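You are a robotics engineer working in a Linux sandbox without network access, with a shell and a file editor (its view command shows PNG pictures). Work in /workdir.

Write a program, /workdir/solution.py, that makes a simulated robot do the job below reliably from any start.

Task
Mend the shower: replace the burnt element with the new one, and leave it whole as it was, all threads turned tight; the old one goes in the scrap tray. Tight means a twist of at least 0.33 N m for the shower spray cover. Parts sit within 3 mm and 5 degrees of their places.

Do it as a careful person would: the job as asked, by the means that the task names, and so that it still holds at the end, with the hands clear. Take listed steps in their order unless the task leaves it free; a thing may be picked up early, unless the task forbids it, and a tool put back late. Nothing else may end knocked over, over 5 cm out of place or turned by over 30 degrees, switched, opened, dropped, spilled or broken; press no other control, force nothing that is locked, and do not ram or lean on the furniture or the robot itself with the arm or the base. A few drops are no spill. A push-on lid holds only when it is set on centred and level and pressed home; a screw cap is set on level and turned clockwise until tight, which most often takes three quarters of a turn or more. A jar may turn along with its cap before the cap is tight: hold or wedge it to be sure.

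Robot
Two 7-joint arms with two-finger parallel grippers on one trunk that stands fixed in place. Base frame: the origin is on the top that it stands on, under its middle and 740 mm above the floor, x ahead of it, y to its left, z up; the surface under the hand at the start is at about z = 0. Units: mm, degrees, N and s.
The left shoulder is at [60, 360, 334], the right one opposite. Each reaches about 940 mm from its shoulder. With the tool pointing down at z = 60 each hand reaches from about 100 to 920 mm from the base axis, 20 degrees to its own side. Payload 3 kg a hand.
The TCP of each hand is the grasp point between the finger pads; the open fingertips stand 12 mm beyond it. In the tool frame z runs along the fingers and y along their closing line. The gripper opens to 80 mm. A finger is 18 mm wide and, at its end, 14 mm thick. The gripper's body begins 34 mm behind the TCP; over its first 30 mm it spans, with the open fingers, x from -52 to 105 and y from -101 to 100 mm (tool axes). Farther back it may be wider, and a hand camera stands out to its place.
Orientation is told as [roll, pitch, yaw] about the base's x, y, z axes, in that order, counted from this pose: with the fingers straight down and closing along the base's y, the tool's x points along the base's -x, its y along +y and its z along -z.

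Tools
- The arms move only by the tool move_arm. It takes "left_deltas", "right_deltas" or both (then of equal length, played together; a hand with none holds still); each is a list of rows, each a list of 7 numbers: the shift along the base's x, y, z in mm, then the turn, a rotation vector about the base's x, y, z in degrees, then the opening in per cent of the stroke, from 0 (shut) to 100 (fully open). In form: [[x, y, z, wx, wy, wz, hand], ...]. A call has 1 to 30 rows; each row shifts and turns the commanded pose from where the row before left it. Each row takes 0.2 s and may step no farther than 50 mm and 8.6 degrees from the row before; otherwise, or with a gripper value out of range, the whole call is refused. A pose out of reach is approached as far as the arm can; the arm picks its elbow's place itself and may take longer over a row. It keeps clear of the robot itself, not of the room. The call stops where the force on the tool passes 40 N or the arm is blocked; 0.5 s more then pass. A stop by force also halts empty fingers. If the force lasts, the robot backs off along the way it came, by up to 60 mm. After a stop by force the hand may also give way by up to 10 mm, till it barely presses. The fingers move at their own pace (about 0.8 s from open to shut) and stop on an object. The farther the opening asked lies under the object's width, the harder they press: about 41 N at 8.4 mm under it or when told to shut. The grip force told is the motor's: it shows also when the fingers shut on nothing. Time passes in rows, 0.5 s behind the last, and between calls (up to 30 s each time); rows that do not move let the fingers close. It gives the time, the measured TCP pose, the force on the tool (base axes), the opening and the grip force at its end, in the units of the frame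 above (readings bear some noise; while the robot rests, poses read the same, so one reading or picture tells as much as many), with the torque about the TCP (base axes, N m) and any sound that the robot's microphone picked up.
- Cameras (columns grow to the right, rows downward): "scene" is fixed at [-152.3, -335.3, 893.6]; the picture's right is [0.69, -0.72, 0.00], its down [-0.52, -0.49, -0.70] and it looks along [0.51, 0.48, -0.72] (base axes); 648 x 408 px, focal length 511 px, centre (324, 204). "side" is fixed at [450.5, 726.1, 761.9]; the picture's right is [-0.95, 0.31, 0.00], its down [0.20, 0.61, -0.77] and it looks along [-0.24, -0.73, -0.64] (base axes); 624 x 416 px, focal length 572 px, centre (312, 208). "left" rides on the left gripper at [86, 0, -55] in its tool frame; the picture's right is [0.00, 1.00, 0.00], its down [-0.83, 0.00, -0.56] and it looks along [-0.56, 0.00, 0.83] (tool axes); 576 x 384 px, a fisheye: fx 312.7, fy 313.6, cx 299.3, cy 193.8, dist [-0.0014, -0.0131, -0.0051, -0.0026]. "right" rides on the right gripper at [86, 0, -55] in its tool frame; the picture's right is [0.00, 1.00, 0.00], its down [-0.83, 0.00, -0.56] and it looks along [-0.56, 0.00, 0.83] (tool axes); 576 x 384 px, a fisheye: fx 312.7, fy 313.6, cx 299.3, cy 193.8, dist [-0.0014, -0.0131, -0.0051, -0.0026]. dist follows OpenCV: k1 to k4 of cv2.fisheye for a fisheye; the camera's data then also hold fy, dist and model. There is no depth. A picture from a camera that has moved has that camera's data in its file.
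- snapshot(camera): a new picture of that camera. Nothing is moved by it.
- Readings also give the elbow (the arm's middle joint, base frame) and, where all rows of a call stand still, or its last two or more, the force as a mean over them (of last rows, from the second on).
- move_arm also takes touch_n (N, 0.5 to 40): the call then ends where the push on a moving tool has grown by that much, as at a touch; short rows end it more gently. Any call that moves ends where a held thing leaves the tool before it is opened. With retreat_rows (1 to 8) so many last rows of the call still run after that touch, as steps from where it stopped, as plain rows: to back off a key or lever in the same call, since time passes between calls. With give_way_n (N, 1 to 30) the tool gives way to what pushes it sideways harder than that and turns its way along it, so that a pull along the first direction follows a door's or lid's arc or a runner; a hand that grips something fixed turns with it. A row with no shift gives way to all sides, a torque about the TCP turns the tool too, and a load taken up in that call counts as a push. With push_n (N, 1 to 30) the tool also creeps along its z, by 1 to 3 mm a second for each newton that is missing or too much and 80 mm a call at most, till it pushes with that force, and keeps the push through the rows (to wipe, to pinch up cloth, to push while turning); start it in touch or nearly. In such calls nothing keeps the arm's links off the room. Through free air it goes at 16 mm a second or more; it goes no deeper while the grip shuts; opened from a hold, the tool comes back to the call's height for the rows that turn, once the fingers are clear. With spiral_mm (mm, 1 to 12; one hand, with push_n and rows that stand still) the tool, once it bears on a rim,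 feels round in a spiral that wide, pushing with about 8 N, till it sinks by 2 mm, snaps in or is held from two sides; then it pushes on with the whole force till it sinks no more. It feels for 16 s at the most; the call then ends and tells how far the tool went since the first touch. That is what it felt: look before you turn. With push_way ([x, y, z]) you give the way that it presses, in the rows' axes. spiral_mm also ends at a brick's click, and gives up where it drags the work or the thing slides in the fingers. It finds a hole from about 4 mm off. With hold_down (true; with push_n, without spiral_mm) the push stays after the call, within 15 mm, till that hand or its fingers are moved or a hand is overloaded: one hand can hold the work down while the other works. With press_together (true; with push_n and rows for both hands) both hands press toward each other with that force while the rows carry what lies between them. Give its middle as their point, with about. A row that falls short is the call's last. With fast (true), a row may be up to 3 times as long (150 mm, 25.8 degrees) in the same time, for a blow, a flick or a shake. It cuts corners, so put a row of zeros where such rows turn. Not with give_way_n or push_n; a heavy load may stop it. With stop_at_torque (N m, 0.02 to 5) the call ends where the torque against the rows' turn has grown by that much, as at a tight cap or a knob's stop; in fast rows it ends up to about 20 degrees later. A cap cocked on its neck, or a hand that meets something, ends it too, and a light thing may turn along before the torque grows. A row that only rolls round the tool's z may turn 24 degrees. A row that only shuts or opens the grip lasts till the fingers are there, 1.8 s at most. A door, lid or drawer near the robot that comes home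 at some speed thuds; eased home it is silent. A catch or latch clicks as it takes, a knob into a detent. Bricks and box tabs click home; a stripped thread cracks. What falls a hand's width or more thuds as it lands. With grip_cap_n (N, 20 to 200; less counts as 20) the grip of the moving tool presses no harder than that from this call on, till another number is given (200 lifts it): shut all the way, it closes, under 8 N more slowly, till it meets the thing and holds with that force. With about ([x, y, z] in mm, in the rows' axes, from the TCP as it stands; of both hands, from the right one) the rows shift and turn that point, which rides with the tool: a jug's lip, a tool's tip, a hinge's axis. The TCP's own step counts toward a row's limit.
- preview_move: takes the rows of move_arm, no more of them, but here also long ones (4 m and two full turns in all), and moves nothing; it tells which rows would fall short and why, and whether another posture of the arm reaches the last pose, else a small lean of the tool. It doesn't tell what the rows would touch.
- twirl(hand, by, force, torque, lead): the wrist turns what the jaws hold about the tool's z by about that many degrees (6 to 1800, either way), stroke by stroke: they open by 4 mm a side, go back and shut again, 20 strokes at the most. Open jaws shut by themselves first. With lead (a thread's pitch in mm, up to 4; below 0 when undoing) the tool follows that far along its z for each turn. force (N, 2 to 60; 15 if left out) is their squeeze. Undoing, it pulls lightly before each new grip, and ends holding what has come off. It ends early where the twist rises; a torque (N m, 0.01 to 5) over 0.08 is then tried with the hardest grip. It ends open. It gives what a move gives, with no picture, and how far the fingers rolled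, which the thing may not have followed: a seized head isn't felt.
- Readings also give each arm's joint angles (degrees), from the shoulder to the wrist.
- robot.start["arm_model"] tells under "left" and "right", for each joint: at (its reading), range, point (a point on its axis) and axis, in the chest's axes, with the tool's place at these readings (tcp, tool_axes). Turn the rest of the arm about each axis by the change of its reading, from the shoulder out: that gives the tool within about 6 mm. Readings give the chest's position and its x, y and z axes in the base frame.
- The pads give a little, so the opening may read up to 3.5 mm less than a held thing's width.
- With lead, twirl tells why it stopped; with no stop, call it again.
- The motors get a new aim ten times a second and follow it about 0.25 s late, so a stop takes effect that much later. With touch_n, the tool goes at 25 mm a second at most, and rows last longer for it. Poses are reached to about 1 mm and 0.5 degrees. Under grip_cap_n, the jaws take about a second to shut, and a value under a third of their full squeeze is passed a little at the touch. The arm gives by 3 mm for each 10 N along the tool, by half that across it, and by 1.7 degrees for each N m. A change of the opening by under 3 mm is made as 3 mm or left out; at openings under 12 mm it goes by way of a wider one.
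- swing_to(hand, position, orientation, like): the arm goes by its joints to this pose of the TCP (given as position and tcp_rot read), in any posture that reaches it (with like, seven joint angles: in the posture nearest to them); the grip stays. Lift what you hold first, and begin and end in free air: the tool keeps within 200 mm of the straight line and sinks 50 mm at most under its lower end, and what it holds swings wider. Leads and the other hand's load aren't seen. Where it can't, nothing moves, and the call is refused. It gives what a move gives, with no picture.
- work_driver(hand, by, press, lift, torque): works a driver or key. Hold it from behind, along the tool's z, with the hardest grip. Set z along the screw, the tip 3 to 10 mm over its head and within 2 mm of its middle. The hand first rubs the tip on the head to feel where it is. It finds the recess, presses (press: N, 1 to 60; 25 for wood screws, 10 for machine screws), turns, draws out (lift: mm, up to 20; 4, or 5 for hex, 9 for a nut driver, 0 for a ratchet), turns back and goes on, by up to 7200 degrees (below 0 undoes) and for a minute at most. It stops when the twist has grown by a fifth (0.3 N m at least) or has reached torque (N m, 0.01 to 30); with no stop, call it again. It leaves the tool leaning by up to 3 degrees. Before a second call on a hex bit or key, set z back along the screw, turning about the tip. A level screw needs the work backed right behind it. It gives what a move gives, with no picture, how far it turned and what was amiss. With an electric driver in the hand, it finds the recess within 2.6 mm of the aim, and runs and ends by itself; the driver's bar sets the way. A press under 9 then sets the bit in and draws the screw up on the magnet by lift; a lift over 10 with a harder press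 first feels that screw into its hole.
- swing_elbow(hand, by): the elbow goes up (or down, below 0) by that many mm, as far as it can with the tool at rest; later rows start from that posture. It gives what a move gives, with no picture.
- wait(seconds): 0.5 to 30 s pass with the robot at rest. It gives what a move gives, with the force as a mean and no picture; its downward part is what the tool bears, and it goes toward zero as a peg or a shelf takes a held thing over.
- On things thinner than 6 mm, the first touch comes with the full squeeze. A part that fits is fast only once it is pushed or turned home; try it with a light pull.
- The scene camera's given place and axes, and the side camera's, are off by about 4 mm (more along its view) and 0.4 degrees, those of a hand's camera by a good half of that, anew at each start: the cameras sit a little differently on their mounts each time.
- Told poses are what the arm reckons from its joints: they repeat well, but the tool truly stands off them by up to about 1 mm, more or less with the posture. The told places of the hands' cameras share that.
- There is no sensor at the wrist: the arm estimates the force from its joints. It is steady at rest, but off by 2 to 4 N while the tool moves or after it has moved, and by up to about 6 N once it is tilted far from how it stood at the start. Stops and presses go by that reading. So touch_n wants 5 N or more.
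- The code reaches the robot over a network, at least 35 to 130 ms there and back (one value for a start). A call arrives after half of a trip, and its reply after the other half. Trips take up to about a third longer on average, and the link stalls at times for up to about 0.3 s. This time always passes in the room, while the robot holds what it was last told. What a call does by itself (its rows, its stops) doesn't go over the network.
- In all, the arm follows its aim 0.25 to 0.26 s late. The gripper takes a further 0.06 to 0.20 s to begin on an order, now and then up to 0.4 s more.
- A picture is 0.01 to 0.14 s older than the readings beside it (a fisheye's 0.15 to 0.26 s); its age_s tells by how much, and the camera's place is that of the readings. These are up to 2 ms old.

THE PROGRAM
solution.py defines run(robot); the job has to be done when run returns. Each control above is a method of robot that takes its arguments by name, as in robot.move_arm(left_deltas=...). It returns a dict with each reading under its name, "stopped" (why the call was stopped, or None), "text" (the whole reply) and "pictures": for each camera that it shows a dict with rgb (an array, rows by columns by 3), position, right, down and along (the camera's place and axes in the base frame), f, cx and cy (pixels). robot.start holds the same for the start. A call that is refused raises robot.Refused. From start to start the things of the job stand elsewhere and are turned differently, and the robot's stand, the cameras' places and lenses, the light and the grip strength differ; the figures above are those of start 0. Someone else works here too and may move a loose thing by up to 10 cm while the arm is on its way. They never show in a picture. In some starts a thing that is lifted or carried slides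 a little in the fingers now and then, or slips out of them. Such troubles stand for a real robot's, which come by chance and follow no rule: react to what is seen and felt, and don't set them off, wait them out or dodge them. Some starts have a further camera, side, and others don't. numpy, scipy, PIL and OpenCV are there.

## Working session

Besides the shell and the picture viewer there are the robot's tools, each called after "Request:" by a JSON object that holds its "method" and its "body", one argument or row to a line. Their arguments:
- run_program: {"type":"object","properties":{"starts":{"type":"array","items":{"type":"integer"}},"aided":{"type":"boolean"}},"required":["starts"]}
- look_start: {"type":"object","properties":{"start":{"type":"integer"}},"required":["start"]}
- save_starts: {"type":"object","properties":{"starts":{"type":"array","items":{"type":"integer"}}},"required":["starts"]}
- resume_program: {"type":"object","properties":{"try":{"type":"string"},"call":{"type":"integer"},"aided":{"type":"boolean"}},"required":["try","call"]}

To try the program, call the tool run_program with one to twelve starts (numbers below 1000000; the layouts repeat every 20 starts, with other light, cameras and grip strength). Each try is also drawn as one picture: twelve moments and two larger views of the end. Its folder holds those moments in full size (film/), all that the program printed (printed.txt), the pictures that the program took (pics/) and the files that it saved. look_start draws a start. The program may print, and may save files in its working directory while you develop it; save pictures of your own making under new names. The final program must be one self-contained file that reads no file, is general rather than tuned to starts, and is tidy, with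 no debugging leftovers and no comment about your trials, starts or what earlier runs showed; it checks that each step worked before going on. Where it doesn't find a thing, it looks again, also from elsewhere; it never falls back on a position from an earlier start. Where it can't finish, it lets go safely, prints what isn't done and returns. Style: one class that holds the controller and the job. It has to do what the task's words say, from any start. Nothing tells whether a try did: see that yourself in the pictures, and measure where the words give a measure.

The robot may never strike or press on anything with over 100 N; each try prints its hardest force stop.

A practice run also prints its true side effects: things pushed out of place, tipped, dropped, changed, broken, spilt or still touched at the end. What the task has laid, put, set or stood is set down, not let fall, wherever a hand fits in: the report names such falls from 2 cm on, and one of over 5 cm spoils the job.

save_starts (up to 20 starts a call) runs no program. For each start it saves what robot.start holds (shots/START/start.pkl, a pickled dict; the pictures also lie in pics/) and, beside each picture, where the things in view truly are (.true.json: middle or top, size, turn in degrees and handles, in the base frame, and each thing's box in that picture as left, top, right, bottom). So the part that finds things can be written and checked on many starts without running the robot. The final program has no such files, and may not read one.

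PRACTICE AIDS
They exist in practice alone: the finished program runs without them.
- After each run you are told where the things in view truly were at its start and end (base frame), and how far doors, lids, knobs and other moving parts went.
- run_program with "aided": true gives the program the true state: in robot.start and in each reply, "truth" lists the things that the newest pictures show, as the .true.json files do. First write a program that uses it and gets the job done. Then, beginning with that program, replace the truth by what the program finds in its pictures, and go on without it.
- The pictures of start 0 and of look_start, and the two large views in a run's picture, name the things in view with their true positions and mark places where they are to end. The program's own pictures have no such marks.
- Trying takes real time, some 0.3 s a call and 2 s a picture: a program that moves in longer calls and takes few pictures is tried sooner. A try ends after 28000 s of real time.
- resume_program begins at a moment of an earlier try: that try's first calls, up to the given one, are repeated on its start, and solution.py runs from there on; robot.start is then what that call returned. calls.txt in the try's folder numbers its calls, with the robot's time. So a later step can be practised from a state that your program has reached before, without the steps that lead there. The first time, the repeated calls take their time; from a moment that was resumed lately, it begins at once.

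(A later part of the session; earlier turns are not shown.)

```bash
cd /workdir; cat src/c_*.py
```

```text
# Finding the things of the job

def find_shower(views):
    """The shower's axis in plan: a pale dome with the cradle's wood all round its foot."""
    grid = plan_grid(*WORK_AREA, 4)
    dome = ring_mean(in_all(views, "pale", raised(grid, 148)), 4, 0, 26)
    foot = ring_mean(in_any(views, "wood", raised(grid, 14)), 4, 54, 62)
    score = dome * foot
    return grid[peak(score)] if score.max() > 0.25 else None


def find_cradle(views, axis):
    """The cradle's plate and cheeks, and the shower's pipe."""
    grid = plan_grid(axis, (130, 130), 2)
    table = in_any(views, "table", raised(grid, 6))
    _, _, yaw = fit_box(1 - table, table, grid, (64, 86), np.arange(-90, 90, 1.5), 8)
    pipe = np.array([axis + out * heading(yaw)[:2] for out in (75, 85, 95)])
    if in_all(views, "pale", raised(pipe, 55)).mean() < in_all(views, "pale", raised(2 * axis - pipe, 55)).mean():
        yaw += 180
    return dict(plate=block(axis, yaw, (64, 86), BOARD_TOP), cheeks=block(axis, yaw, (42, 72), 67),
                pipe=block(axis + 70 * heading(yaw)[:2], yaw, (36, 11), 68))


def find_board(views, name, half, height, known=()):
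    """Centre and yaw of a rectangle of one material that stands on the table, or None."""
    grid = raised(plan_grid(*WORK_AREA, 4), height)
    stuff = in_all(views, name, grid)
    for solid in known:
        stuff[distance_to(solid, raised(grid, 1)) < 12] = 0
    size = np.hypot(*half)
    score = ring_mean(stuff, 4, 0, min(half)) * ramp(ring_mean(in_any(views, "table", grid), 4, size, size + 30), 0, 0.3)
    if score.max() < 0.5:
        return None
    grid = plan_grid(grid[peak(score)], (size + 44, size + 44), 2)
    stuff = in_all(views, name, raised(grid, height))
    score, centre, yaw = fit_box(stuff, 1 - stuff, grid, half, np.arange(-90, 90, 3), 7)
    return (centre, yaw) if score > 0.4 else None


def find_leaflet(views):
    """The leaflet's stand, from the straight edge that it makes with the table."""
    grid = plan_grid((400, 0), (450, 750), 6)
    table = in_any(views, "table", raised(grid, 0))
    paper = np.minimum(1 - table, in_any(views, "pale", raised(grid, 0)))
    score, centre, yaw = fit_box(paper, table, grid, (97, 210), np.arange(-60, 60, 2), 18, front_only=True)
    return block(centre, yaw, (100, 230), 270, slope=2.0) if score > 0.2 else None


def loose_things(views, name, radius, height, count=3):
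    """Places where a thing of about this radius and material may lie, the likeliest first."""
    grid = raised(plan_grid(*WORK_AREA, 3), height)
    stuff = in_all(views, name, grid)
    ground = np.max([in_any(views, kind, grid) for kind in ("table", "wood", "red")], 0)
    around = ring_mean(ground, 3, 1.3 * radius + 12, 1.3 * radius + 30)
    score = ring_mean(stuff, 3, 0, radius) * around ** 2
    return [place for place, strength in blobs(score, grid, count, 2 * radius) if strength > 0.1]


def find_standing(view, part, near):
    """Where in plan a round part stands on the table close to near, or None."""
    rings = np.concatenate([circle(height * UP, UP, radius) for height, radius in part["rings"]])
    tries = plan_grid(near, (12, 12), 6).reshape(-1, 2)
    start = max(tries, key=lambda place: outline_contrast(view, part["look"], rings + at(place, 0), 6)[0])
    fit, contrast = fit_outline([view], part["look"], lambda place: [rings + at(place, 0)], start, (3, 3))
    return fit if contrast > 0.28 else None


def slanted(yaw, slant):
    return heading(yaw) * np.cos(np.radians(slant)) + UP * np.sin(np.radians(slant))


def find_lying(views, name, near, reach=20):
    """An element that lies or leans close to near, or None.

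    Gives the middle of its body, the way its pins point and how plainly they show.
    """
    grid = plan_grid(near, (reach + 32, reach + 32), 1.5)
    stuff = in_all(views[:1], name, raised(grid, near[2]))
    score, centre, yaw = fit_box(stuff, 1 - stuff, grid, (ELEMENT_BODY / 2, 10), np.arange(0, 180, 7.5), 6)
    if score < 0.35:
        return None

    def ceramic_ends(fit):
        axis = slanted(*fit[3:])
        return [cylinder(fit[:3] + out * axis, axis, ELEMENT_RADIUS, length) for out, length in ((-15.25, 10.5), (17.75, 5.5))]

    def unlikely(fit):
        lowest = fit[2] - ELEMENT_BODY / 2 * abs(np.sin(np.radians(fit[4]))) - ELEMENT_RADIUS * np.cos(np.radians(fit[4]))
        return 0.0015 * abs(fit[4]) + 0.03 * abs(lowest - near[2] + ELEMENT_RADIUS)

    def pins(fit):
        """How much more brass there is just beyond the base than farther out."""
        axis = slanted(*fit[3:])
        close, far = (np.concatenate([circle(fit[:3] + out * axis, axis, 6, 24) for out in outs]) for outs in ((23, 25), (31, 33)))
        return np.mean([np.sort(sample(view, "brass", close))[-6:].mean() - sample(view, "brass", far).mean() for view in views])

    fits = [fit_outline(views, name, ceramic_ends, [*centre, near[2] + abs(slant) / 3, yaw + way, slant], (3, 3, 2, 8, 8), unlikely, (3, 1.5))
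            for way in (0, 180) for slant in (0, -20, 20, -38, 38)]
    fit, contrast = max(fits, key=lambda found: found[1] - unlikely(found[0]) + 0.3 * pins(found[0]))
    return (fit[:3], slanted(*fit[3:]), pins(fit)) if contrast > 0.22 else None


def find_pins(view, centre, axes):
    """An element's pins, as find_pair gives them; glare may take the yellow out of them."""
    return find_pair(view, view["brass"], centre, axes, 10) or find_pair(view, view["warm"], centre, axes, 10)
```

```bash
cd /workdir; cat src/d_*.py
```

```text
class ShowerRepair:
    """The controller of both arms, what is known of the table, and the job."""

    def __init__(self, robot):
        self.robot = robot
        self.reading = robot.start
        chest = np.array(robot.start["chest position"], float)
        self.shoulder = {hand: chest + robot.start["arm_model"][hand]["point"][1] for hand in SIDE}
        self.aim = {hand: self.pose(hand) for hand in SIDE}
        self.opening = dict.fromkeys(SIDE, 80)
        self.load = dict.fromkeys(SIDE)
        self.tint = {}
        self.mount = {hand: np.zeros(6) for hand in SIDE}
        self.solids = {hand: column(self.shoulder[hand] - [15, 0, 0], 100, 400) for hand in SIDE}
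        self.solids["trunk"] = column(chest, 50, 900)
        self.overview = []
        self.fitter = self.helper = None
        self.axis = self.top = None
        self.datum = 0
        self.places, self.turned = {}, {}
        self.retries = 0

    # Readings

    def pose(self, hand):
        rotation = Rotation.from_euler("xyz", self.reading[f"{hand}_tcp_rot"], degrees=True)
        return np.array(self.reading[f"{hand}_position"], float), rotation.as_matrix() @ DOWN

    def yaw(self, hand):
        return yaw_and_lean(self.pose(hand)[1])[0]

    def force(self, hand):
        return np.array(self.reading.get(f"{hand}_mean force", self.reading[f"{hand}_wrist_force"]), float)

    def width(self, hand):
        return self.reading[f"{hand}_gripper_width"]

    def last_joint(self, hand):
        return self.reading[f"{hand}_joint angles"][6]

    def look(self, hand):
        self.move(hand)
        picture = self.robot.snapshot(camera=hand)["pictures"][hand]
        if hand not in self.tint:
            self.tint[hand] = [np.median(tint[60:300, 40:-40]) for tint in tints(picture["rgb"])[1:]]
        view = dict(origin=np.array(picture["position"], float), dist=picture["dist"], hand=hand,
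                    axes=np.array([picture[way] for way in ("right", "down", "along")], float),
                    focal=np.array([picture["f"], picture["fy"]]),
                    centre=np.array([picture["cx"], picture["cy"]]) - 0.5,
                    **materials(picture["rgb"], self.tint[hand]))
        view = corrected(view, self.mount[hand])
        view["seen"] = past_the_hand(view, *self.pose(hand), self.width(hand))
        return view

    def unhidden(self, views, but=None):
        """The views less what the tall or pale things of the scene may fill."""
        left_out = (but, "plate", "rest", "studs", "tray", *ELEMENTS)
        return [without(view, [solid for name, solid in self.solids.items() if name not in left_out]) for view in views]

    # What an arm can reach, and what it would touch

    def wrist(self, hand, position, axes):
        """The wrist's distance and bearing from the shoulder, and the last joint's angle with the elbow up."""
        flange = position - 207 * axes[:, 2] - self.shoulder[hand]
        outward = heading(bearing(flange))
        reach = np.linalg.norm(flange - 88 * unit(outward - (outward @ axes[:, 2]) * axes[:, 2]))
        roll = SIDE[hand] * (yaw_and_lean(axes)[0] - bearing(flange))
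        return reach, bearing(flange), ROLL_MIDDLE + wrap(roll - ROLL_MIDDLE)

    def easy_yaw(self, hand, position):
        """The yaw that leaves the last joint in the middle of its range."""
        return bearing(at(position, 0) - self.shoulder[hand]) + SIDE[hand] * ROLL_MIDDLE

    def strain(self, hand, position, axes):
        """Under 1 where the arm takes a pose with its elbow up; the less, the easier."""
        reach, _, roll = self.wrist(hand, position, axes)
        return max((300 - reach) / 65, (reach - 600) / 90, (abs(roll - ROLL_MIDDLE) - 90) / 60, 0)

    def gaps(self, points, poses, but=()):
        """For each pose, the least distance of these tool points from the things of the scene."""
        positions, axes = (np.array(part) for part in zip(*poses))
        placed = positions[:, None] + points @ axes.transpose(0, 2, 1)
        gaps = [distance_to(solid, placed).min(1) for name, solid in self.solids.items() if name not in but]
        return np.min([np.full(len(poses), np.inf), *gaps], 0)

    def carried(self, hand, width=None):
        """Points on the fingers and on their load, in the tool's frame."""
        fingers = finger_points(self.width(hand) if width is None else width)
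        return np.concatenate([fingers, self.load[hand]["points"]]) if self.load[hand] else fingers

    def clearance(self, hand, poses, width=None, but=()):
        """For each pose, the room round the hand and its load, and the room under its body."""
        floor = [position[2] + (BODY_POINTS @ axes[2]).min() for position, axes in poses]
        return np.minimum(self.gaps(np.concatenate([self.carried(hand, width), BODY_POINTS]), poses, but), floor)

    def waypoints(self, hand, start, goal, step=45):
        """Poses from start to goal on an arc round the shoulder, turning the way that the last joint allows."""
        (yaw, lean), (goal_yaw, goal_lean) = yaw_and_lean(start[1]), yaw_and_lean(goal[1])
        spin, shoulder = wrap(goal_yaw - yaw), self.shoulder[hand]
        if abs(spin) > 5:
            (_, way, roll), (_, goal_way, goal_roll) = self.wrist(hand, *start), self.wrist(hand, *goal)
            roll += 360 * round((self.last_joint(hand) - roll) / 360)
            spin += 360 * round((SIDE[hand] * (goal_roll - roll) + wrap(goal_way - way) - spin) / 360)
        first, last = (np.array([apart(p, shoulder), bearing(p - shoulder), p[2]]) for p in (start[0], goal[0]))
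        length = np.linalg.norm((last - first) * [1, np.radians(max(first[0], last[0])), 1])
        count = max(1, int(np.ceil(max(length / step, (abs(spin) + np.linalg.norm(goal_lean - lean)) / 8))))
        poses = []
        for share in np.linspace(0, 1, count + 1):
            radius, angle, height = first + share * (last - first)
            poses.append((at(shoulder + radius * heading(angle), height),
                          attitude(yaw + share * spin, lean + share * (goal_lean - lean))))
        return poses

    def rows(self, hand, poses):
        opening = float(self.opening[hand]) / 0.8
        return [[*(p1 - p0).tolist(), *Rotation.from_matrix(r1 @ r0.T).as_rotvec(degrees=True).tolist(), opening]
                for (p0, r0), (p1, r1) in zip(poses, poses[1:])]

    def route(self, hand, goal):
        """The poses between a straight rise and a straight fall to goal: over all loose things, but no higher."""
        start = self.pose(hand)
        positions, axes = zip(*self.waypoints(hand, start, goal, STRIDE))
        lowest = LOOSE_TOP + self.carried(hand)[:, 2].max() if apart(start[0], goal[0]) > 30 else 0
        heights = np.maximum(np.array(positions)[:, 2], lowest)
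        for _ in range(22):
            poses = [(at(position, height), turned) for position, height, turned in zip(positions, heights, axes)]
            tight = self.clearance(hand, poses, but=(*SIDE, "trunk")) < 14
            if not tight.any():
                break
            heights += 15 * tight
        needed = np.where(heights > np.array(positions)[:, 2], heights, 0)
        heights = np.maximum(heights, ndimage.maximum_filter1d(needed, 3))
        heights = np.minimum(np.maximum.accumulate(heights), np.maximum.accumulate(heights[::-1])[::-1])
        index = np.arange(len(heights))
        heights = (heights - STRIDE * np.abs(index[:, None] - index)).max(1)
        return [(at(position, height), turned) for position, height, turned in zip(positions, heights, axes)]

    def in_reach(self, hand, goal, *further):
        across = self.route(hand, goal)
        across = [across[i] for i in np.linspace(0, len(across) - 1, min(len(across), 22)).round().astype(int)]
        rows = self.rows(hand, [self.pose(hand), *across, goal, *further])
        try:
            return "every row is in reach" in self.robot.preview_move(**{f"{hand}_deltas": rows})["text"]
        except self.robot.Refused:
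            return False

    # Moving

    def play(self, hand, poses, **options):
        """Take the aim through these poses; tells whether the move ran to its end."""
        for first in range(0, len(poses) - 1, 30):
            stretch = poses[first:first + 31]
            self.reading = self.robot.move_arm(**{f"{hand}_deltas": self.rows(hand, stretch)}, **options)
            ended = not self.reading["stopped"] and "out of reach" not in self.reading["text"]
            self.aim[hand] = stretch[-1] if ended else self.pose(hand)
            self.check_loads()
            if not ended:
                return False
        return True

    def move(self, hand, position=None, axes=None, opening=None, step=45, rest=0, **options):
        start = self.aim[hand]
        goal = start[0] if position is None else position, start[1] if axes is None else axes
        self.opening[hand] = self.opening[hand] if opening is None else opening
        return self.play(hand, self.waypoints(hand, start, goal, step) + [goal] * rest, **options)

    def shift(self, hand, by, **options):
        return self.move(hand, self.aim[hand][0] + by, **options)

    def back_off(self, hand, by, **options):
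        return self.shift(hand, -by * self.aim[hand][1][:, 2], **options)

    def roll(self, hand, by, rise=0, **options):
        """Turn the tool about the vertical; gives how far it turned."""
        (position, axes), before = self.aim[hand], self.last_joint(hand)
        shares = np.linspace(0, 1, int(abs(by) / 22) + 2)
        poses = [(position + share * rise * UP, turn(share * by * UP) @ axes) for share in shares]
        return by if self.play(hand, poses, **options) else SIDE[hand] * (self.last_joint(hand) - before)

    def settle(self, hand, tip=(0, 0, 0)):
        """In free air, take out what a point of the tool stands off its aim."""
        goal = self.aim[hand]
        for _ in range(3):
            position, axes = self.pose(hand)
            miss = goal[0] - position + (goal[1] - axes) @ tip
            if np.linalg.norm(miss * [1, 1, 0.5]) < 0.5:
                break
            self.shift(hand, 0.7 * miss)
        self.aim[hand] = goal

    def travel(self, hand, goal):
        start, across = self.pose(hand), self.route(hand, goal)
        self.aim[hand] = start
        for leg in (self.waypoints(hand, start, across[0]), across, self.waypoints(hand, across[-1], goal)):
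            idle = np.allclose(leg[0][0], leg[-1][0], atol=0.3) and np.allclose(leg[0][1], leg[-1][1], atol=0.004)
            if not idle and not self.play(hand, leg):
                raise RuntimeError(f"the {hand} hand was stopped on its way")
        self.aim[hand] = goal

    def go_to_first(self, hand, goals, needed=True):
        """Travel to the first of these poses that is in reach; gives that pose."""
        for goal in goals[:30]:
            if self.in_reach(hand, goal):
                self.travel(hand, goal)
                return goal
        if needed:
            raise RuntimeError(f"the {hand} hand can't get where it is needed")
        return None

    def stand_by(self, hand):
        """Wait high up on the hand's own side; a hand that is hemmed in by the other arm edges away first."""
        place, position = self.shoulder[hand] + [370, SIDE[hand] * 230, 60], self.pose(hand)[0]
        poses = [(place + rise * UP, attitude(SIDE[hand] * yaw)) for yaw in (-10, 50, -70) for rise in (0, -120)]
        if apart(place, position) > 20 and not self.go_to_first(hand, poses, needed=False):
            self.shift(hand, 40 * heading(bearing(position - self.shoulder[OTHER[hand]])), touch_n=9)
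            self.go_to_first(hand, poses)

    def views_of(self, hand, target, distance, slant=0, yaws=None):
        """A view of target from about that far and that many degrees off the vertical, facing one of these ways.

        It comes in a list, which is empty if the hand can't get there. The other hand makes way.
        """
        self.stand_by(OTHER[hand])
        yaws = [self.yaw(hand)] if yaws is None else yaws
        poses, costs = [], []
        for farther, turned, off in itertools.product((1, 1.15, 1.35, 1.6, 2), range(-180, 180, 20), (12, 22, 0)):
            yaw, pitch = yaws[0] + turned, CAMERA_SLANT - slant - off
            axes = attitude(yaw, pitch * heading(yaw + 90))
            position = target + farther * distance * slanted(yaw + 180, 90 - slant) - axes @ CAMERA
            strain = self.strain(hand, position, axes)
            if strain < 1:
                poses.append((position, axes))
                costs.append(2 * farther + np.abs(wrap(yaw - np.array(yaws))).min() / 60 + abs(off - 12) / 25 + strain)
        clear = self.clearance(hand, poses) > 18 if poses else []
        there = self.go_to_first(hand, [poses[i] for i in np.argsort(costs) if clear[i]], needed=False)
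        return [self.look(hand)] if there else []

    # Gripping and pressing

    def grip(self, hand, width, strength):
        """Shut the jaws; tells whether they hold something of this width."""
        self.move(hand, opening=0, rest=2, grip_cap_n=strength)
        return abs(self.width(hand) - width) < 3.5

    def note_load(self, hand, name, centre, axis):
        """Note how a part lies in the tool's frame, and the yaw at which it would be turned as at the start."""
        part = PARTS[name]
        points = cylinder(centre, axis, footprint(part), part["height"]) if "rings" in part else element_points(centre, axis)
        self.solids.pop(name, None)
        self.load[hand] = dict(name=name, centre=centre, axis=axis, points=points, width=self.width(hand),
                               yaw=self.yaw(hand) - self.turned.get(name, 0))

    def let_go(self, hand, opening):
        if load := self.load[hand]:
            self.turned[load["name"]] = self.yaw(hand) - load["yaw"]
        self.load[hand] = None
        self.move(hand, opening=min(opening, 80), rest=1)

    def check_loads(self):
        for hand, load in self.load.items():
            if load and abs(self.width(hand) - load["width"]) > 4:
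                self.load[hand] = None
                self.places[load["name"]] = self.pose(hand)[0][:2]
                if apart(self.pose(hand)[0], self.axis) < 100:
                    self.note_shower(180, sure=False)
                raise RuntimeError(f"the {load['name']} slipped out of the {hand} hand")

    def approach(self, hand, position, step=4):
        """Go on slowly, ready to stop at a touch; tells whether the way was free."""
        return any(self.move(hand, position, step=step, touch_n=9) for _ in range(2))

    def press(self, hand, lowest, limit):
        """Go down in small steps, yielding sideways, to this push or to a snap; gives the push and if it snapped."""
        self.move(hand, rest=2)
        idle, push = self.force(hand), np.zeros(3)
        while push[2] < limit and self.pose(hand)[0][2] > lowest and self.aim[hand][0][2] > lowest - 15:
            ended = self.shift(hand, at(0.15 * push[:2] * (push[2] > 3), -1.5), rest=2)
            push = self.force(hand) - idle
            snapped = "snap" in str(self.reading.get("heard"))
            if snapped or not ended:
                return limit, snapped
        return push[2], False

    def relax(self, hand):
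        """Take the push off by aiming at where the hand is."""
        self.move(hand, self.pose(hand)[0])

    def touch_down(self, hand, *heights):
        """Lower the tool to a light touch that is expected at one of these heights; gives its height, or None."""
        for height in heights:
            if self.aim[hand][0][2] > height + 4:
                self.approach(hand, at(self.aim[hand][0], height + 3), step=3)
            if self.press(hand, height - 6, 4.5)[0] >= 4.5:
                touched = self.pose(hand)[0][2]
                self.relax(hand)
                return touched
        return None

    def set_down(self, hand, poses, opening):
        """At the first of these poses that is in reach, lower the load till it touches, and let go."""
        load = self.load[hand]
        above, axes = self.go_to_first(hand, [(position + 25 * UP, axes) for position, axes in poses])
        height = above[2] - 25
        touched = self.touch_down(hand, height, height - 8)
        place = self.pose(hand)[0] + axes @ load["centre"]
        if touched is None or touched > height + 15:
            self.solids[f"obstacle {len(self.solids)}"] = column(place, 30, 30)
            raise RuntimeError(f"the {load['name']} did not meet the place meant for it")
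        self.let_go(hand, opening)
        self.note_place(load["name"], place)
        self.back_off(hand, 30, step=10)
```

```bash
cd /workdir; sed -n 1,340p src/e_*.py
```

```text
    # Getting to know the table

    def survey(self):
        """Look down with both hands till the shower is found; the arm farther from it becomes the fitter."""
        for x, y, z in ((220, 175, 440), (330, 260, 500), (200, 300, 480)):
            for hand in sorted(SIDE, key=lambda hand: SIDE[hand] * self.pose(hand)[0][1]):
                axes = attitude(0, (0, 28, 0))
                self.opening[hand] = 0
                self.travel(hand, (np.array([x, SIDE[hand] * y, z]) - axes @ CAMERA, axes))
            self.overview += [self.look(hand) for hand in SIDE]
            self.axis = find_shower(self.overview)
            if self.axis is not None:
                break
        else:
            raise RuntimeError("the shower was not found")
        self.helper, self.fitter = sorted(SIDE, key=lambda h: apart(self.axis, self.shoulder[h]) - 20 * SIDE[h])
        self.note_shower(PARTS["cover"]["top"], sure=False)

    def note_shower(self, top, sure=True):
        """Note how high the shower stands; a height that isn't sure is felt before it is relied on."""
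        self.top = top if sure else None
        shoulder = top - 17 if top > PARTS["cover"]["top"] - 5 else RIM_TOP
        self.solids.update(body=column(self.axis, 51, shoulder), stack=column(self.axis, 30, top))

    def note_surroundings(self):
        if leaflet := find_leaflet(self.overview):
            self.solids["leaflet"] = leaflet
        self.solids.update(find_cradle(self.overview, self.axis))
        views = self.unhidden(self.overview)
        self.note_tray(views)
        if rest := find_board(views, "wood", (25, 50), BOARD_TOP, [self.solids["plate"]]):
            self.solids.update(rest=block(*rest, (25, 50), BOARD_TOP), studs=block(*rest, (9, 42), BOARD_TOP + 7))
        for place in loose_things(views, "pale", 13, 14, count=1):
            self.note_place("new element", place)

    def note_tray(self, views):
        if tray := find_board(views, "red", (50, 60), 28):
            self.places["tray"], self.solids["tray"] = tray[0], block(*tray, (50, 60), 30, rounding=10, wall=4)
        return tray is not None

    def note_place(self, name, place):
        part = PARTS[name]
        self.places[name] = place[:2]
        self.solids[name] = column(place, footprint(part), part["height"] if "rings" in part else 30)

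    def calibrate(self, hand):
        """See the cover's holes from several sides: gives the camera's true mount and the shower's axis."""
        top = at(self.axis, PARTS["cover"]["top"])
        sightings = [(view, spray_holes(view, top)) for view in self.overview if view["hand"] == hand]
        close = 0
        for turned in (-110, 0, 110, 55, -55, -140, 140):
            yaw = self.easy_yaw(hand, top) + SIDE[hand] * turned
            for view in self.views_of(hand, top, 135, slant=30, yaws=[yaw]):
                sightings.append((view, spray_holes(view, top)))
                close += sightings[-1][1] is not None
            if close >= 3:
                error, axis, worst = fit_mount([pair for pair in sightings if pair[1] is not None], top[2])
                if worst < 6:
                    break
        else:
            raise RuntimeError("the cover's holes could not be measured")
        self.mount[hand], self.axis = self.mount[hand] + error, axis
        self.overview = [corrected(view, error) if view["hand"] == hand else view for view in self.overview]
        self.note_shower(top[2], sure=False)

    def prepare(self):
        self.survey()
        self.note_surroundings()
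        for hand in (self.helper, self.fitter):
            self.calibrate(hand)
        self.note_surroundings()
        excess = self.shower_top() - PARTS["cover"]["top"]
        if abs(excess) > 3:
            raise RuntimeError("the cover was not felt where it was seen")
        self.datum += excess
        self.note_shower(PARTS["cover"]["top"])

    # Finding loose things again, for they may have been moved

    def search_views(self, hand, name):
        """Views from over where a thing was last known to be, then from over the rest of the table."""
        near = [(at(self.places[name], 0), distance) for distance in (240, 330)] if name in self.places else []
        wide = [(at(self.axis + offset, 0), 400) for offset in ((-40, -170), (-40, 170), (130, -300), (130, 300))]
        for target, distance in near + wide:
            yield from self.unhidden(self.views_of(hand, target, distance), name)

    def guesses(self, hand, name, radius, height):
        if name in self.places:
            yield self.places[name]
        for view in self.search_views(hand, name):
            yield from loose_things([view], PARTS[name]["look"], radius, height)

    def locate_part(self, name):
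        """Where a round part stands on the table."""
        hand, part = self.fitter, PARTS[name]
        for guess in self.guesses(hand, name, part["rings"][-2][1], 0.7 * part["height"]):
            for view in self.unhidden(self.views_of(hand, at(guess, part["height"]), 150, slant=20), name):
                place = find_standing(view, part, guess)
                if place is not None:
                    self.note_place(name, place)
                    return place
        raise RuntimeError(f"the {name} was not found standing")

    def lying_at(self, place):
        """The middle of an element that lies at this place in plan, on whatever is there."""
        floors = [floor for name, floor in (("plate", BOARD_TOP), ("rest", BOARD_TOP), ("tray", TRAY_FLOOR))
                  if name in self.solids and distance_to(dict(self.solids[name], wall=np.inf), at(place, 0)) < -8]
        return at(place, max(floors, default=0) + ELEMENT_RADIUS)

    def locate_element(self, hand, name):
        """The middle of an element's body and the way its pins point, seen from above and from the side."""
        look = PARTS[name]["look"]
        for guess in self.guesses(hand, name, 13, 14):
            views = self.unhidden(self.views_of(hand, self.lying_at(guess), 200))
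            if found := views and find_lying(views, look, self.lying_at(guess), reach=100):
                sides = [bearing(found[1]) + 90, bearing(found[1]) - 90]
                views += self.unhidden(self.views_of(hand, found[0], 170, slant=25, yaws=sides))
                if (found := find_lying(views, look, self.lying_at(found[0]))) and found[2] > 0.3:
                    self.note_place(name, found[0])
                    return found[:2]
        raise RuntimeError(f"the {name} was not found")

    def locate_tray(self, hand):
        """Find the scrap tray; gives the view that shows it."""
        for view in self.search_views(hand, "tray"):
            if self.note_tray([view]):
                return view
        raise RuntimeError("the scrap tray was not found")

    def free_places(self, near, *hands):
        """Bare places on the table within easy reach of these hands; roomy ones close to near come first."""
        grid = plan_grid(*WORK_AREA, 10)
        bare = ring_mean(in_any(self.overview, "table", raised(grid, 0)), 10, 0, 80)[::2, ::2] > 0.93
        places = raised(grid[::2, ::2][bare], 1)
        for hand in hands:
            radius = np.linalg.norm(places[:, :2] - self.shoulder[hand][:2], axis=1)
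            places = places[(radius > 370) & (radius < 680) & (places[:, 0] > 150) & (abs(places[:, 1]) < 560)]
        wanted = {"new element": 185, "left": 230, "right": 230}
        crowding = [wanted.get(name, 135) - distance_to(solid, places) for name, solid in self.solids.items()]
        distance = np.linalg.norm(places[:, :2] - near[:2], axis=1)
        return places[np.argsort(distance + 4 * np.maximum(np.max(crowding, 0), 0))]

    # Working on the shower

    def grip_height(self, name, on_table=False):
        part = PARTS[name]
        return (part["height"] if on_table else part["top"] + self.datum) - part["depth"]

    def hold_from_above(self, name):
        """Shut the fitter's jaws on the top of a part."""
        hand, part = self.fitter, PARTS[name]
        if not self.grip(hand, part["width"], part["grip"] + 3 * self.retries):
            raise RuntimeError(f"the {name} was not gripped")
        length = part["height"] if "rings" in part else ELEMENT_BODY
        self.note_load(hand, name, (length / 2 - part["depth"]) * UP, UP)

    def over_shower(self, height, yaw=None, tip=UP):
        """Bring the fitter's tool onto the shower's axis, leant so that this point of it is on the axis too."""
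        hand = self.fitter
        middle = self.easy_yaw(hand, self.axis)
        yaw = middle if yaw is None else middle + np.clip(wrap(yaw - middle), -ROLL_SPAN, ROLL_SPAN)
        self.travel(hand, (at(self.axis, height), attitude(yaw) @ turn(np.degrees(np.cross(unit(tip), UP)))))

    def feel_top(self, push=0):
        """Feel with the shut fingertips how high the shower stands, and press on it with this force."""
        hand, tool_over_top = self.fitter, FINGERTIP + self.datum
        expected = self.solids["stack"]["top"] + tool_over_top
        self.over_shower(expected + 16, self.yaw(hand))
        self.move(hand, opening=0, grip_cap_n=20)
        touched = self.touch_down(hand, expected, SOCKET_TOP + tool_over_top)
        if touched is None:
            raise RuntimeError("the shower was not felt")
        if push:
            self.press(hand, touched - 5, push)
            touched = self.pose(hand)[0][2]
        self.move(hand, at(self.axis, touched + 16))
        self.note_shower(touched - tool_over_top)

    def shower_top(self):
        if self.top is None:
            self.feel_top()
        return self.top

    def excess(self, name):
        """How far a part in the shower stands over its right height; None if it isn't in the shower."""
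        part = PARTS[name]
        return self.shower_top() - part["top"] if self.shower_top() > (part["top"] + part["below"]) / 2 else None

    def reach_round(self, name, yaw=None):
        """Bring the open jaws down round the part on top of the shower."""
        hand, height = self.fitter, self.grip_height(name) + self.excess(name)
        self.opening[hand] = min(80, PARTS[name]["width"] + 26)
        self.over_shower(height + 26, yaw)
        self.note_shower(self.top, sure=False)
        if not self.approach(hand, at(self.axis, height)):
            raise RuntimeError(f"something is in the way of the {name}")
        self.settle(hand)

    def lift_off(self, name):
        """Grip the part that the jaws are round and draw it straight up, clear of what stays in the shower."""
        hand, part = self.fitter, PARTS[name]
        self.hold_from_above(name)
        clear = at(self.axis, part["below"] + self.grip_height(name, on_table=True) + 16)
        if not any(self.move(hand, clear, step=6) for _ in range(3)):
            self.let_go(hand, 80)
            raise RuntimeError(f"the {name} does not come off")
        self.note_shower(part["below"])

    def lower_in(self, name, tip, offset=(0, 0)):
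        """Lower the held part till it touches; gives how far it then stands over its seat."""
        hand, seat = self.fitter, self.grip_height(name) + PARTS[name].get("thread", 0)
        if self.approach(hand, at(self.axis + offset, seat + 11), step=5):
            self.settle(hand, tip)
        touched = self.touch_down(hand, seat + 1)
        if touched is None:
            raise RuntimeError(f"the {name} met nothing in the shower")
        return touched - seat

    def press_home(self, name):
        """Push the held part into its snap fit; tells whether it was heard to snap."""
        _, snapped = self.press(self.fitter, self.grip_height(name) - 6, PARTS[name]["push"])
        self.relax(self.fitter)
        return snapped

    def leave_in_shower(self, name, excess):
        part = PARTS[name]
        self.note_shower(part["top"] + part.get("thread", 0) + excess, sure=False)
        self.let_go(self.fitter, part["width"] + 26)

    def sits(self, name, snapped=False):
        """Whether a part is in its place. If its snap wasn't heard, it is pressed with the fingertips first."""
        part, excess = PARTS[name], self.excess(name)
        if excess is not None and excess < 3.5 and "push" in part and not snapped:
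            self.feel_top(part["push"])
            excess = self.excess(name)
        return excess is not None and excess < part.get("thread", 0) + 2

    # The round parts

    def park(self, name):
        """Stand the held part on a free place of the table."""
        hand, height = self.fitter, self.grip_height(name, on_table=True)
        places = self.free_places(self.shoulder[hand] + [430, SIDE[hand] * 120, 0], hand)
        poses = [(at(place, height), attitude(self.easy_yaw(hand, place))) for place in places]
        self.set_down(hand, list(itertools.compress(poses, self.clearance(hand, poses, 80) > 15)), 80)

    def take_off(self, name):
        if self.excess(name) is not None:
            if "thread" in PARTS[name]:
                self.unscrew_cover()
            else:
                self.reach_round(name)
            self.lift_off(name)
            self.park(name)
        self.locate_part(name)

    def part_grips(self, name, place):
        """Two grips of a standing part, crosswise if there is room; the second suits its way back to the shower."""
        hand, options = self.fitter, []
        best = self.easy_yaw(hand, self.axis) + self.turned.get(name, 0)
        for turned, across in itertools.product(range(-180, 180, 15), (90, -90, 55, -55, 0)):
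            poses = [(place, attitude(best + turned + across)), (place, attitude(best + turned))]
            strain = max(self.strain(hand, *pose) for pose in poses)
            if strain < 1.5:
                room = self.clearance(hand, poses, 80, but=[name]).min()
                options.append((abs(turned) / 40 + (90 - abs(across)) / 8 + 2 * max(0, 10 - room) + strain, poses))
        for _, (first, second) in sorted(options, key=lambda option: option[0])[:12]:
            if self.in_reach(hand, (place + 28 * UP, first[1]), first):
                return first, second
        raise RuntimeError(f"the {name} is out of reach")

    def pick_part(self, name):
        """Take a part from the table; a first grip at right angles centres it between the fingers."""
        hand, part = self.fitter, PARTS[name]
        self.opening[hand] = 80
        place = at(self.locate_part(name), self.grip_height(name, on_table=True))
        first, second = self.part_grips(name, place)
        self.travel(hand, (place + 28 * UP, first[1]))
        self.solids.pop(name)
        if not self.approach(hand, place):
            raise RuntimeError(f"something is in the way of the {name}")
        for pose in (first, second):
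            self.travel(hand, pose)
            self.settle(hand)
            seen = find_standing(self.look(hand), part, place)
            if seen is None or apart(seen, place) > 6:
                raise RuntimeError(f"the {name} is no longer where it was seen")
            if pose is first:
                self.grip(hand, part["width"], 20)
                self.let_go(hand, 80)
        self.hold_from_above(name)

    def put_back(self, name):
        hand, part, snapped = self.fitter, PARTS[name], False
        length = self.grip_height(name, on_table=True)
        for _ in range(5):
            if self.sits(name, snapped):
                return
            if self.excess(name) is None:
                self.pick_part(name)
                self.over_shower(part["below"] + length + 10, self.load[hand]["yaw"])
            else:
                off_middle = wrap(self.yaw(hand) - self.easy_yaw(hand, self.axis))
                self.reach_round(name, self.yaw(hand) - np.copysign(90, off_middle))
                self.hold_from_above(name)
            excess = self.lower_in(name, length * UP)
            snapped = "push" in part and excess < 4 and self.press_home(name)
            self.leave_in_shower(name, 0 if snapped else excess)
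        raise RuntimeError(f"the {name} does not go into its place")

    # The cover's thread

    def roll_room(self, way):
        """How far the fitter's wrist can turn anticlockwise (1) or clockwise (-1)."""
        return SIDE[self.fitter] * (ROLL_MIDDLE - self.last_joint(self.fitter)) + way * ROLL_SPAN

    def wind_back(self, way, rise):
        """Open the jaws and set them for a stroke round the cover, which stands this far up its thread."""
        hand = self.fitter
        position = at(self.axis, self.grip_height("cover") + np.clip(rise, 0, PARTS["cover"]["thread"]))
        self.let_go(hand, 76)
        self.aim[hand] = self.pose(hand)
        self.move(hand, position, attitude(self.yaw(hand)), grip_cap_n=200)
        self.roll(hand, self.roll_room(-way))
        self.settle(hand)

    def stroke(self, way, rise, strength, most=np.inf):
        """Turn the cover up (1) or down (-1) its thread, by this many mm at the most; gives its new rise."""
        hand = self.fitter
        self.wind_back(way, rise)
        if not self.grip(hand, PARTS["cover"]["width"], strength):
            raise RuntimeError("the cover was not gripped")
        by = way * min(abs(self.roll_room(way)), 360 * most / PITCH)
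        guard = dict(stop_at_torque=0.9) if way < 0 else {}
        return rise + PITCH * self.roll(hand, by, PITCH * by / 360, **guard) / 360

    def unscrew_cover(self):
        """Turn the cover till it follows a light pull."""
        hand, part, rise = self.fitter, PARTS["cover"], self.excess("cover")
```

```bash
cd /workdir; sed -n 341,700p src/e_*.py
```

```text
        self.reach_round("cover")
        self.note_shower(part["top"] + part["thread"], sure=False)
        for _ in range(9):
            rise = self.stroke(1, rise, part["grip"] + 3 * self.retries)
            if rise > part["thread"] - 0.6:
                height = self.pose(hand)[0][2]
                self.shift(hand, 5 * UP, rest=1)
                if self.pose(hand)[0][2] > height + 3:
                    return
                self.relax(hand)
        raise RuntimeError("the cover does not come off its thread")

    def tighten(self, rise):
        """Turn the cover on till its twist has been felt; tells whether it was."""
        hand = self.fitter
        for _ in range(3):
            self.wind_back(-1, rise)
            self.reading = self.robot.twirl(hand=hand, by=540, force=25, lead=PITCH, torque=TIGHT)
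            self.aim[hand], rise = self.pose(hand), 0
            if any(words in str(self.reading["stopped"]) for words in ("torque asked for", "too hard")):
                return True
        return False

    def screw_on_cover(self):
        hand, part = self.fitter, PARTS["cover"]
        self.put_back("cover")
        rise = self.excess("cover")
        self.reach_round("cover")
        for _ in range(6):
            if rise > 1.8:
                rise = self.stroke(-1, rise, 25, most=rise - 1.3)
        tight = self.tighten(rise)
        self.let_go(hand, 80)
        self.note_shower(part["top"] + 1, sure=False)
        home = self.shower_top() < part["top"] + 1.3
        if not home and self.retries < 2:
            self.unscrew_cover()
            self.lift_off("cover")
        if not (tight and home):
            raise RuntimeError("the cover is not screwed home")

    # Elements that lie on the table

    def rate_grip(self, hand, centre, axis, way):
        """One way to grip a lying element, with the room that it leaves and what it costs."""
        spin, roll, pitch, along, depth, margin = way
        normal = unit(UP - axis[2] * axis)
        square = np.column_stack([axis, np.cross(-normal, axis), -normal])
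        axes = square @ Rotation.from_euler("XYZ", (roll, -pitch, spin), degrees=True).as_matrix()
        sine = min(1, abs(axis @ axes[:, 1]))
        cosine, endways = np.sqrt(1 - sine ** 2), sine > 0.75
        half = PINS_OUT * sine + 9 * cosine if endways else (ELEMENT_RADIUS + 9 * sine) / cosine
        skew = 1.5 * cosine if endways else sine
        position = centre + (PIN_LENGTH / 2 if endways else along) * axis - depth * axes[:, 2]
        fingers, strain = finger_points(2 * (half + margin)), self.strain(hand, position, axes)
        poses = [(position - back * axes[:, 2], axes) for back in (0, 12, 25)]
        tips, floor = self.gaps(fingers, poses, ELEMENTS).min(), position[2] + (fingers @ axes[2]).min()
        room = min(self.gaps(BODY_POINTS, poses, ELEMENTS).min(), position[2] + (BODY_POINTS @ axes[2]).min())
        awkward = np.hypot(roll, pitch) / 8 + abs(along) / 10 + (depth - margin) / 4 + 6 * endways + 4 * strain ** 2
        cramped = np.maximum(0, [5 - tips, 1 - tips, 18 - room, 7 - room, 2 - floor, depth - 9]) @ [1, 4, 0.6, 3, 5, 1.6]
        return dict(pose=poses[0], opening=2 * (half + margin), width=2 * PINS_OUT if endways else 20, depth=depth,
                    cost=awkward + cramped + 25 * skew ** 2 + 150 * skew ** 4, room=min(tips + 5, room), strain=strain)

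    def element_grips(self, hand, centre, axis, for_passing):
        """Grips of a lying element, the best first; for passing, its pins point toward the hand's camera."""
        def cost(way):
            return self.rate_grip(hand, centre, axis, way)["cost"]

        if for_passing:
            ways = itertools.product([0], range(-30, 31, 10), (0, 15), [10.5], (4.5, 6.5), (9.5, 5))
        else:
            leans = range(-40, 41, 20)
            limits = (-360, 360), (-55, 55), (-45, 45), (-14, 14), (4.5, SHALLOWEST - 1), (4, 9.5)
            ways = [min(itertools.product([square + off], leans, leans, (-10, 0, 10), (8, 14), [5]), key=cost)
                    for square in (0, 90, 180, -90) for off in (-15, 0, 15)]
            for steps in ((10, 10, 10, 4, -2, 2), (-4, -4, -4, -2, -1, 1)):
                ways = [refine(cost, way, steps, limits) for way in ways]
        grips = [self.rate_grip(hand, centre, axis, way) for way in sorted(ways, key=cost)]
        room, strain = (9, 1) if for_passing else (3, 1.5)
        return [grip for grip in grips if grip["room"] > room and grip["strain"] < strain]

    def pins_in_place(self, hand, centre, axis):
        """Whether the hand's camera shows the pins of an element that is taken to lie so, pointing toward it."""
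        view, across = self.look(hand), self.pose(hand)[1][:, 1]
        axes = np.column_stack([across, np.cross(axis, across), axis])
        found = find_pins(view, centre + PINS_OUT * axis, axes)
        return found is not None and np.linalg.norm(found[0]) < 4.5

    def pick_element(self, hand, name, centre, axis, for_passing):
        """Pick up a lying element; tells whether there was a grip for it."""
        for grip in self.element_grips(hand, centre, axis, for_passing)[:20]:
            (position, axes), width = grip["pose"], grip["width"]
            above = position - 28 * axes[:, 2], axes
            if self.in_reach(hand, above, grip["pose"], above, (above[0] + 60 * UP, axes)):
                break
        else:
            return False
        self.opening[hand] = grip["opening"]
        self.travel(hand, above)
        self.settle(hand)
        if self.approach(hand, position):
            self.settle(hand)
        elif for_passing or grip["depth"] + (position - self.pose(hand)[0]) @ axes[:, 2] > SHALLOWEST + 1:
            raise RuntimeError(f"something is in the way of the {name}")
        position = self.aim[hand][0]
        if for_passing and not self.pins_in_place(hand, centre, axis) or not self.grip(hand, width, 30):
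            raise RuntimeError(f"the {name} is no longer where it was seen")
        centre, axis = axes.T @ (centre - position), axes.T @ axis
        if width < ELEMENT_BODY:
            centre, axis = centre * [1, 0, 1], unit(axis * [1, 0, 1])
        self.note_load(hand, name, centre, axis)
        self.back_off(hand, 28, step=8)
        return True

    def lay_down(self, hand, places, floor=0):
        """Lay the held element on one of these places, as level as may be; a new one, ready to be picked up."""
        load, points = self.load[hand], self.carried(hand)
        opening, poses, regrips, costs = load["width"] + 20, [], [], []
        for (rank, place), yaw, pitch in itertools.product(enumerate(places), range(0, 360, 20), range(-39, 40, 13)):
            axes = attitude(yaw, pitch * heading(yaw + 90))
            axis = axes @ load["axis"]
            poses.append((at(place - axes @ load["centre"], floor - (points @ axes[2]).min()), axes))
            regrips.append((at(place + 10 * axis, 16), attitude(bearing(axis) + 180)))
            costs.append(rank / 10 + 3 * self.strain(hand, *poses[-1]) + 16 * abs(axis[2]) + abs(pitch) / 100)
        costs = costs + 0.5 * np.maximum(0, 20 - self.clearance(hand, poses, opening))
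        if load["name"] == "new element":
            costs += [4 * self.strain(self.helper, *pose) for pose in regrips]
            costs += 0.15 * np.maximum(0, 45 - self.gaps(BODY_POINTS, regrips))
        self.set_down(hand, [poses[i] for i in np.argsort(costs)], opening)

    def put_down(self, hand):
        """Put what the hand holds where it can stay."""
        name = self.load[hand]["name"]
        if "rings" in PARTS[name]:
            self.park(name)
        elif name == "burnt element":
            self.locate_tray(hand)
            self.lay_down(hand, [at(self.places["tray"], 0)], TRAY_FLOOR)
        else:
            self.lay_down(hand, self.free_places(self.pose(hand)[0], hand, self.helper)[:48:3])

    def pick_anyhow(self, name, lying):
        """Have the hand with the better grip pick up an element; gives that hand."""
        costs = {hand: min([np.inf] + [grip["cost"] for grip in self.element_grips(hand, *lying, False)])
                 for hand in SIDE}
        for hand in sorted(SIDE, key=costs.get):
            if self.pick_element(hand, name, *self.locate_element(hand, name), False):
                return hand
        raise RuntimeError(f"there is no grip for the {name} where it lies")

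    def pick_for_passing(self, name):
        """Have the helper pick up an element; one that lies awkwardly is laid elsewhere first."""
        for _ in range(4):
            lying = self.locate_element(self.helper, name)
            if self.pick_element(self.helper, name, *lying, True):
                return
            self.put_down(self.pick_anyhow(name, lying))
        raise RuntimeError(f"the {name} could not be laid ready for passing")

    # The burnt element

    def scrapped(self):
        """Whether something as large as an element is seen in the red tray."""
        view = self.locate_tray(self.fitter)
        grid = raised(plan_grid(self.places["tray"], (80, 80), 2), TRAY_FLOOR + ELEMENT_RADIUS)
        inside = distance_to(dict(self.solids["tray"], wall=np.inf), raised(grid, 0)) < -10
        other = sample(view, "seen", grid) * (1 - sample(view, "red", grid))
        return ring_mean(other, 2, 0, 8)[inside].max() > 0.7

    def scrap_old_element(self):
        name = "burnt element"
        if self.excess(name) is not None:
            self.reach_round(name)
            self.lift_off(name)
            self.put_down(self.fitter)
        elif self.scrapped():
            return
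        else:
            self.put_down(self.pick_anyhow(name, self.locate_element(self.fitter, name)))
        if not self.scrapped():
            raise RuntimeError("the burnt element is not in the tray")

    # The new element

    def socket_yaw(self):
        """The direction of the line through the empty socket's two holes."""
        hand, socket = self.fitter, at(self.axis, SOCKET_TOP)
        for turned in (0, 80, -80):
            for view in self.views_of(hand, socket, 130, slant=20, yaws=[self.easy_yaw(hand, socket) + turned]):
                found = find_pair(view, -view["light"], socket, np.eye(3), 4)
                if found and np.linalg.norm(found[0]) < 2.5:
                    return found[1]
        raise RuntimeError("the socket's holes were not found")

    def pass_element(self):
        """The fitter takes the new element from the helper by its head, crosswise to the helper's jaws."""
        helper, fitter, load = self.helper, self.fitter, self.load[self.helper]
        taking = attitude(0, (SIDE[helper] * 80, 0, 0))
        pins, jaws, tool_y = taking[:, 2], SIDE[helper] * heading(0), heading(90)
        giving = np.column_stack([pins, jaws, np.cross(pins, jaws)])
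        giving = giving @ np.column_stack([load["axis"], tool_y, np.cross(load["axis"], tool_y)]).T
        to_head, options = (ELEMENT["depth"] - ELEMENT_BODY / 2) * pins, []
        for x, aside, z in itertools.product((420, 380, 340), (140, 80, 20), (220, 260, 300)):
            centre = np.array([x, SIDE[helper] * aside, z], float)
            pose = centre - giving @ load["centre"], giving
            rolled = [(centre + to_head, taking @ turn(roll * UP)) for roll in range(0, 360, 45)]
            if min(self.clearance(helper, [pose]).min(), self.clearance(fitter, rolled).min()) > 30:
                folded = max(0, 390 - self.wrist(fitter, *rolled[0])[0])
                options.append((z + 2 * folded + 2 * max(0, 140 - apart(centre, self.axis)), pose))
        position, _ = self.go_to_first(helper, [pose for _, pose in sorted(options, key=lambda option: option[0])])
        centre = position + giving @ load["centre"]
        self.settle(helper)
        self.opening[fitter] = 44
        self.travel(fitter, (centre + to_head - 90 * pins, taking))
        self.move(fitter, centre + to_head - 30 * pins)
        if not self.pins_in_place(helper, centre, pins):
            raise RuntimeError("the new element has slid in the fingers")
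        if not self.approach(fitter, centre + to_head):
            raise RuntimeError("the new element could not be passed over")
        self.settle(fitter)
        self.hold_from_above("new element")
        self.let_go(helper, 80)
        self.back_off(helper, 30)
        self.shift(helper, 20 * pins)

    def measure_pins(self):
        """Roll the element before the helper's camera: gives its pins' middle and direction in the fitter's frame."""
        fitter, (position, start) = self.fitter, self.aim[self.fitter]
        middle = (self.load[fitter]["centre"][2] + PINS_OUT) * UP
        rows, places, directions = [], [], []
        for roll in (0, 80, -80, -40, 40):
            if len(places) < 3:
                self.move(fitter, position, start @ turn(SIDE[fitter] * roll * UP))
                view = self.look(self.helper)
                tool, axes = self.pose(fitter)
                if found := find_pins(view, tool + axes @ middle, axes):
                    rows.append(np.hstack([np.eye(2), (axes.T @ start)[:2, :2]]))
                    places.append(found[0])
                    directions.append(found[1])
        if not places:
            raise RuntimeError("the new element's pins were not seen")
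        offset = np.linalg.lstsq(np.vstack(rows), np.concatenate(places), rcond=None)[0][:2]
        return middle + at(offset, 0), directions[0] + wrap(np.array(directions) - directions[0], 180).mean()

    def plug_in_element(self):
        hand, name = self.fitter, "new element"
        if self.sits(name):
            return
        if self.excess(name) is not None:
            self.reach_round(name)
            self.lift_off(name)
            self.put_down(hand)
        holes = self.socket_yaw()
        self.pick_for_passing(name)
        self.pass_element()
        tip, direction = self.measure_pins()
        self.back_off(self.helper, 60)
        self.stand_by(self.helper)
        middle = self.easy_yaw(hand, self.axis)
        self.over_shower(self.grip_height(name) + 22, middle + wrap(holes + direction - middle, 180), tip)
        for offset in [(0, 0), *(1.6 * heading(angle)[:2] for angle in range(0, 360, 60)), (0, 0)]:
            excess = self.lower_in(name, tip, offset)
            if excess < 4.3:
                break
        snapped = self.press_home(name)
        if snapped or excess < 4.3:
            self.leave_in_shower(name, 0)
        if self.load[hand] or not self.sits(name, snapped):
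            raise RuntimeError("the new element did not go into its socket")

    # The job

    def withdraw(self):
        """Take both hands clear, putting down what they hold."""
        for hand in sorted(SIDE, key=lambda hand: self.load[hand] is not None):
            if not self.load[hand]:
                self.let_go(hand, self.width(hand) + 22)
            if np.linalg.norm(self.pose(hand)[0] - self.pose(OTHER[hand])[0]) < 150:
                self.back_off(hand, 110, step=12)
            elif self.pose(hand)[0][2] < 170:
                self.back_off(hand, 28, step=12)
            if self.load[hand]:
                self.put_down(hand)
            self.stand_by(hand)

    def let_down(self):
        """The last resort: set each load down right where it is."""
        for hand in SIDE:
            if self.load[hand]:
                self.touch_down(hand, self.carried(hand)[:, 2].max())
                self.let_go(hand, 80)
                self.back_off(hand, 70, step=12)

    def attempt(self, step, tries):
        """Do a step, starting afresh from empty hands after a setback; tells whether it got done."""
        for self.retries in range(tries):
            try:
                if self.retries:
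                    self.withdraw()
                step()
                return True
            except (RuntimeError, ValueError, self.robot.Refused) as setback:
                print(f"Setback: {setback}")
        return False

    def mend(self):
        steps = {
            "find the shower": self.prepare,
            "take off the cover": lambda: self.take_off("cover"),
            "take off the strainer": lambda: self.take_off("strainer"),
            "take off the chamber with its seal": lambda: self.take_off("chamber"),
            "lay the burnt element in the scrap tray": self.scrap_old_element,
            "plug in the new element": self.plug_in_element,
            "put back the chamber with its seal": lambda: self.put_back("chamber"),
            "put back the strainer": lambda: self.put_back("strainer"),
            "screw on the cover": self.screw_on_cover,
        }
        undone = list(itertools.dropwhile(lambda what: self.attempt(steps[what], 6), steps))
        if not self.attempt(self.withdraw, 3):
            self.attempt(self.let_down, 1)
            undone.append("take the hands clear")
        print(f"Not done: {'; '.join(undone)}." if undone else "The shower is mended.")


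def run(robot):
    ShowerRepair(robot).mend()
```

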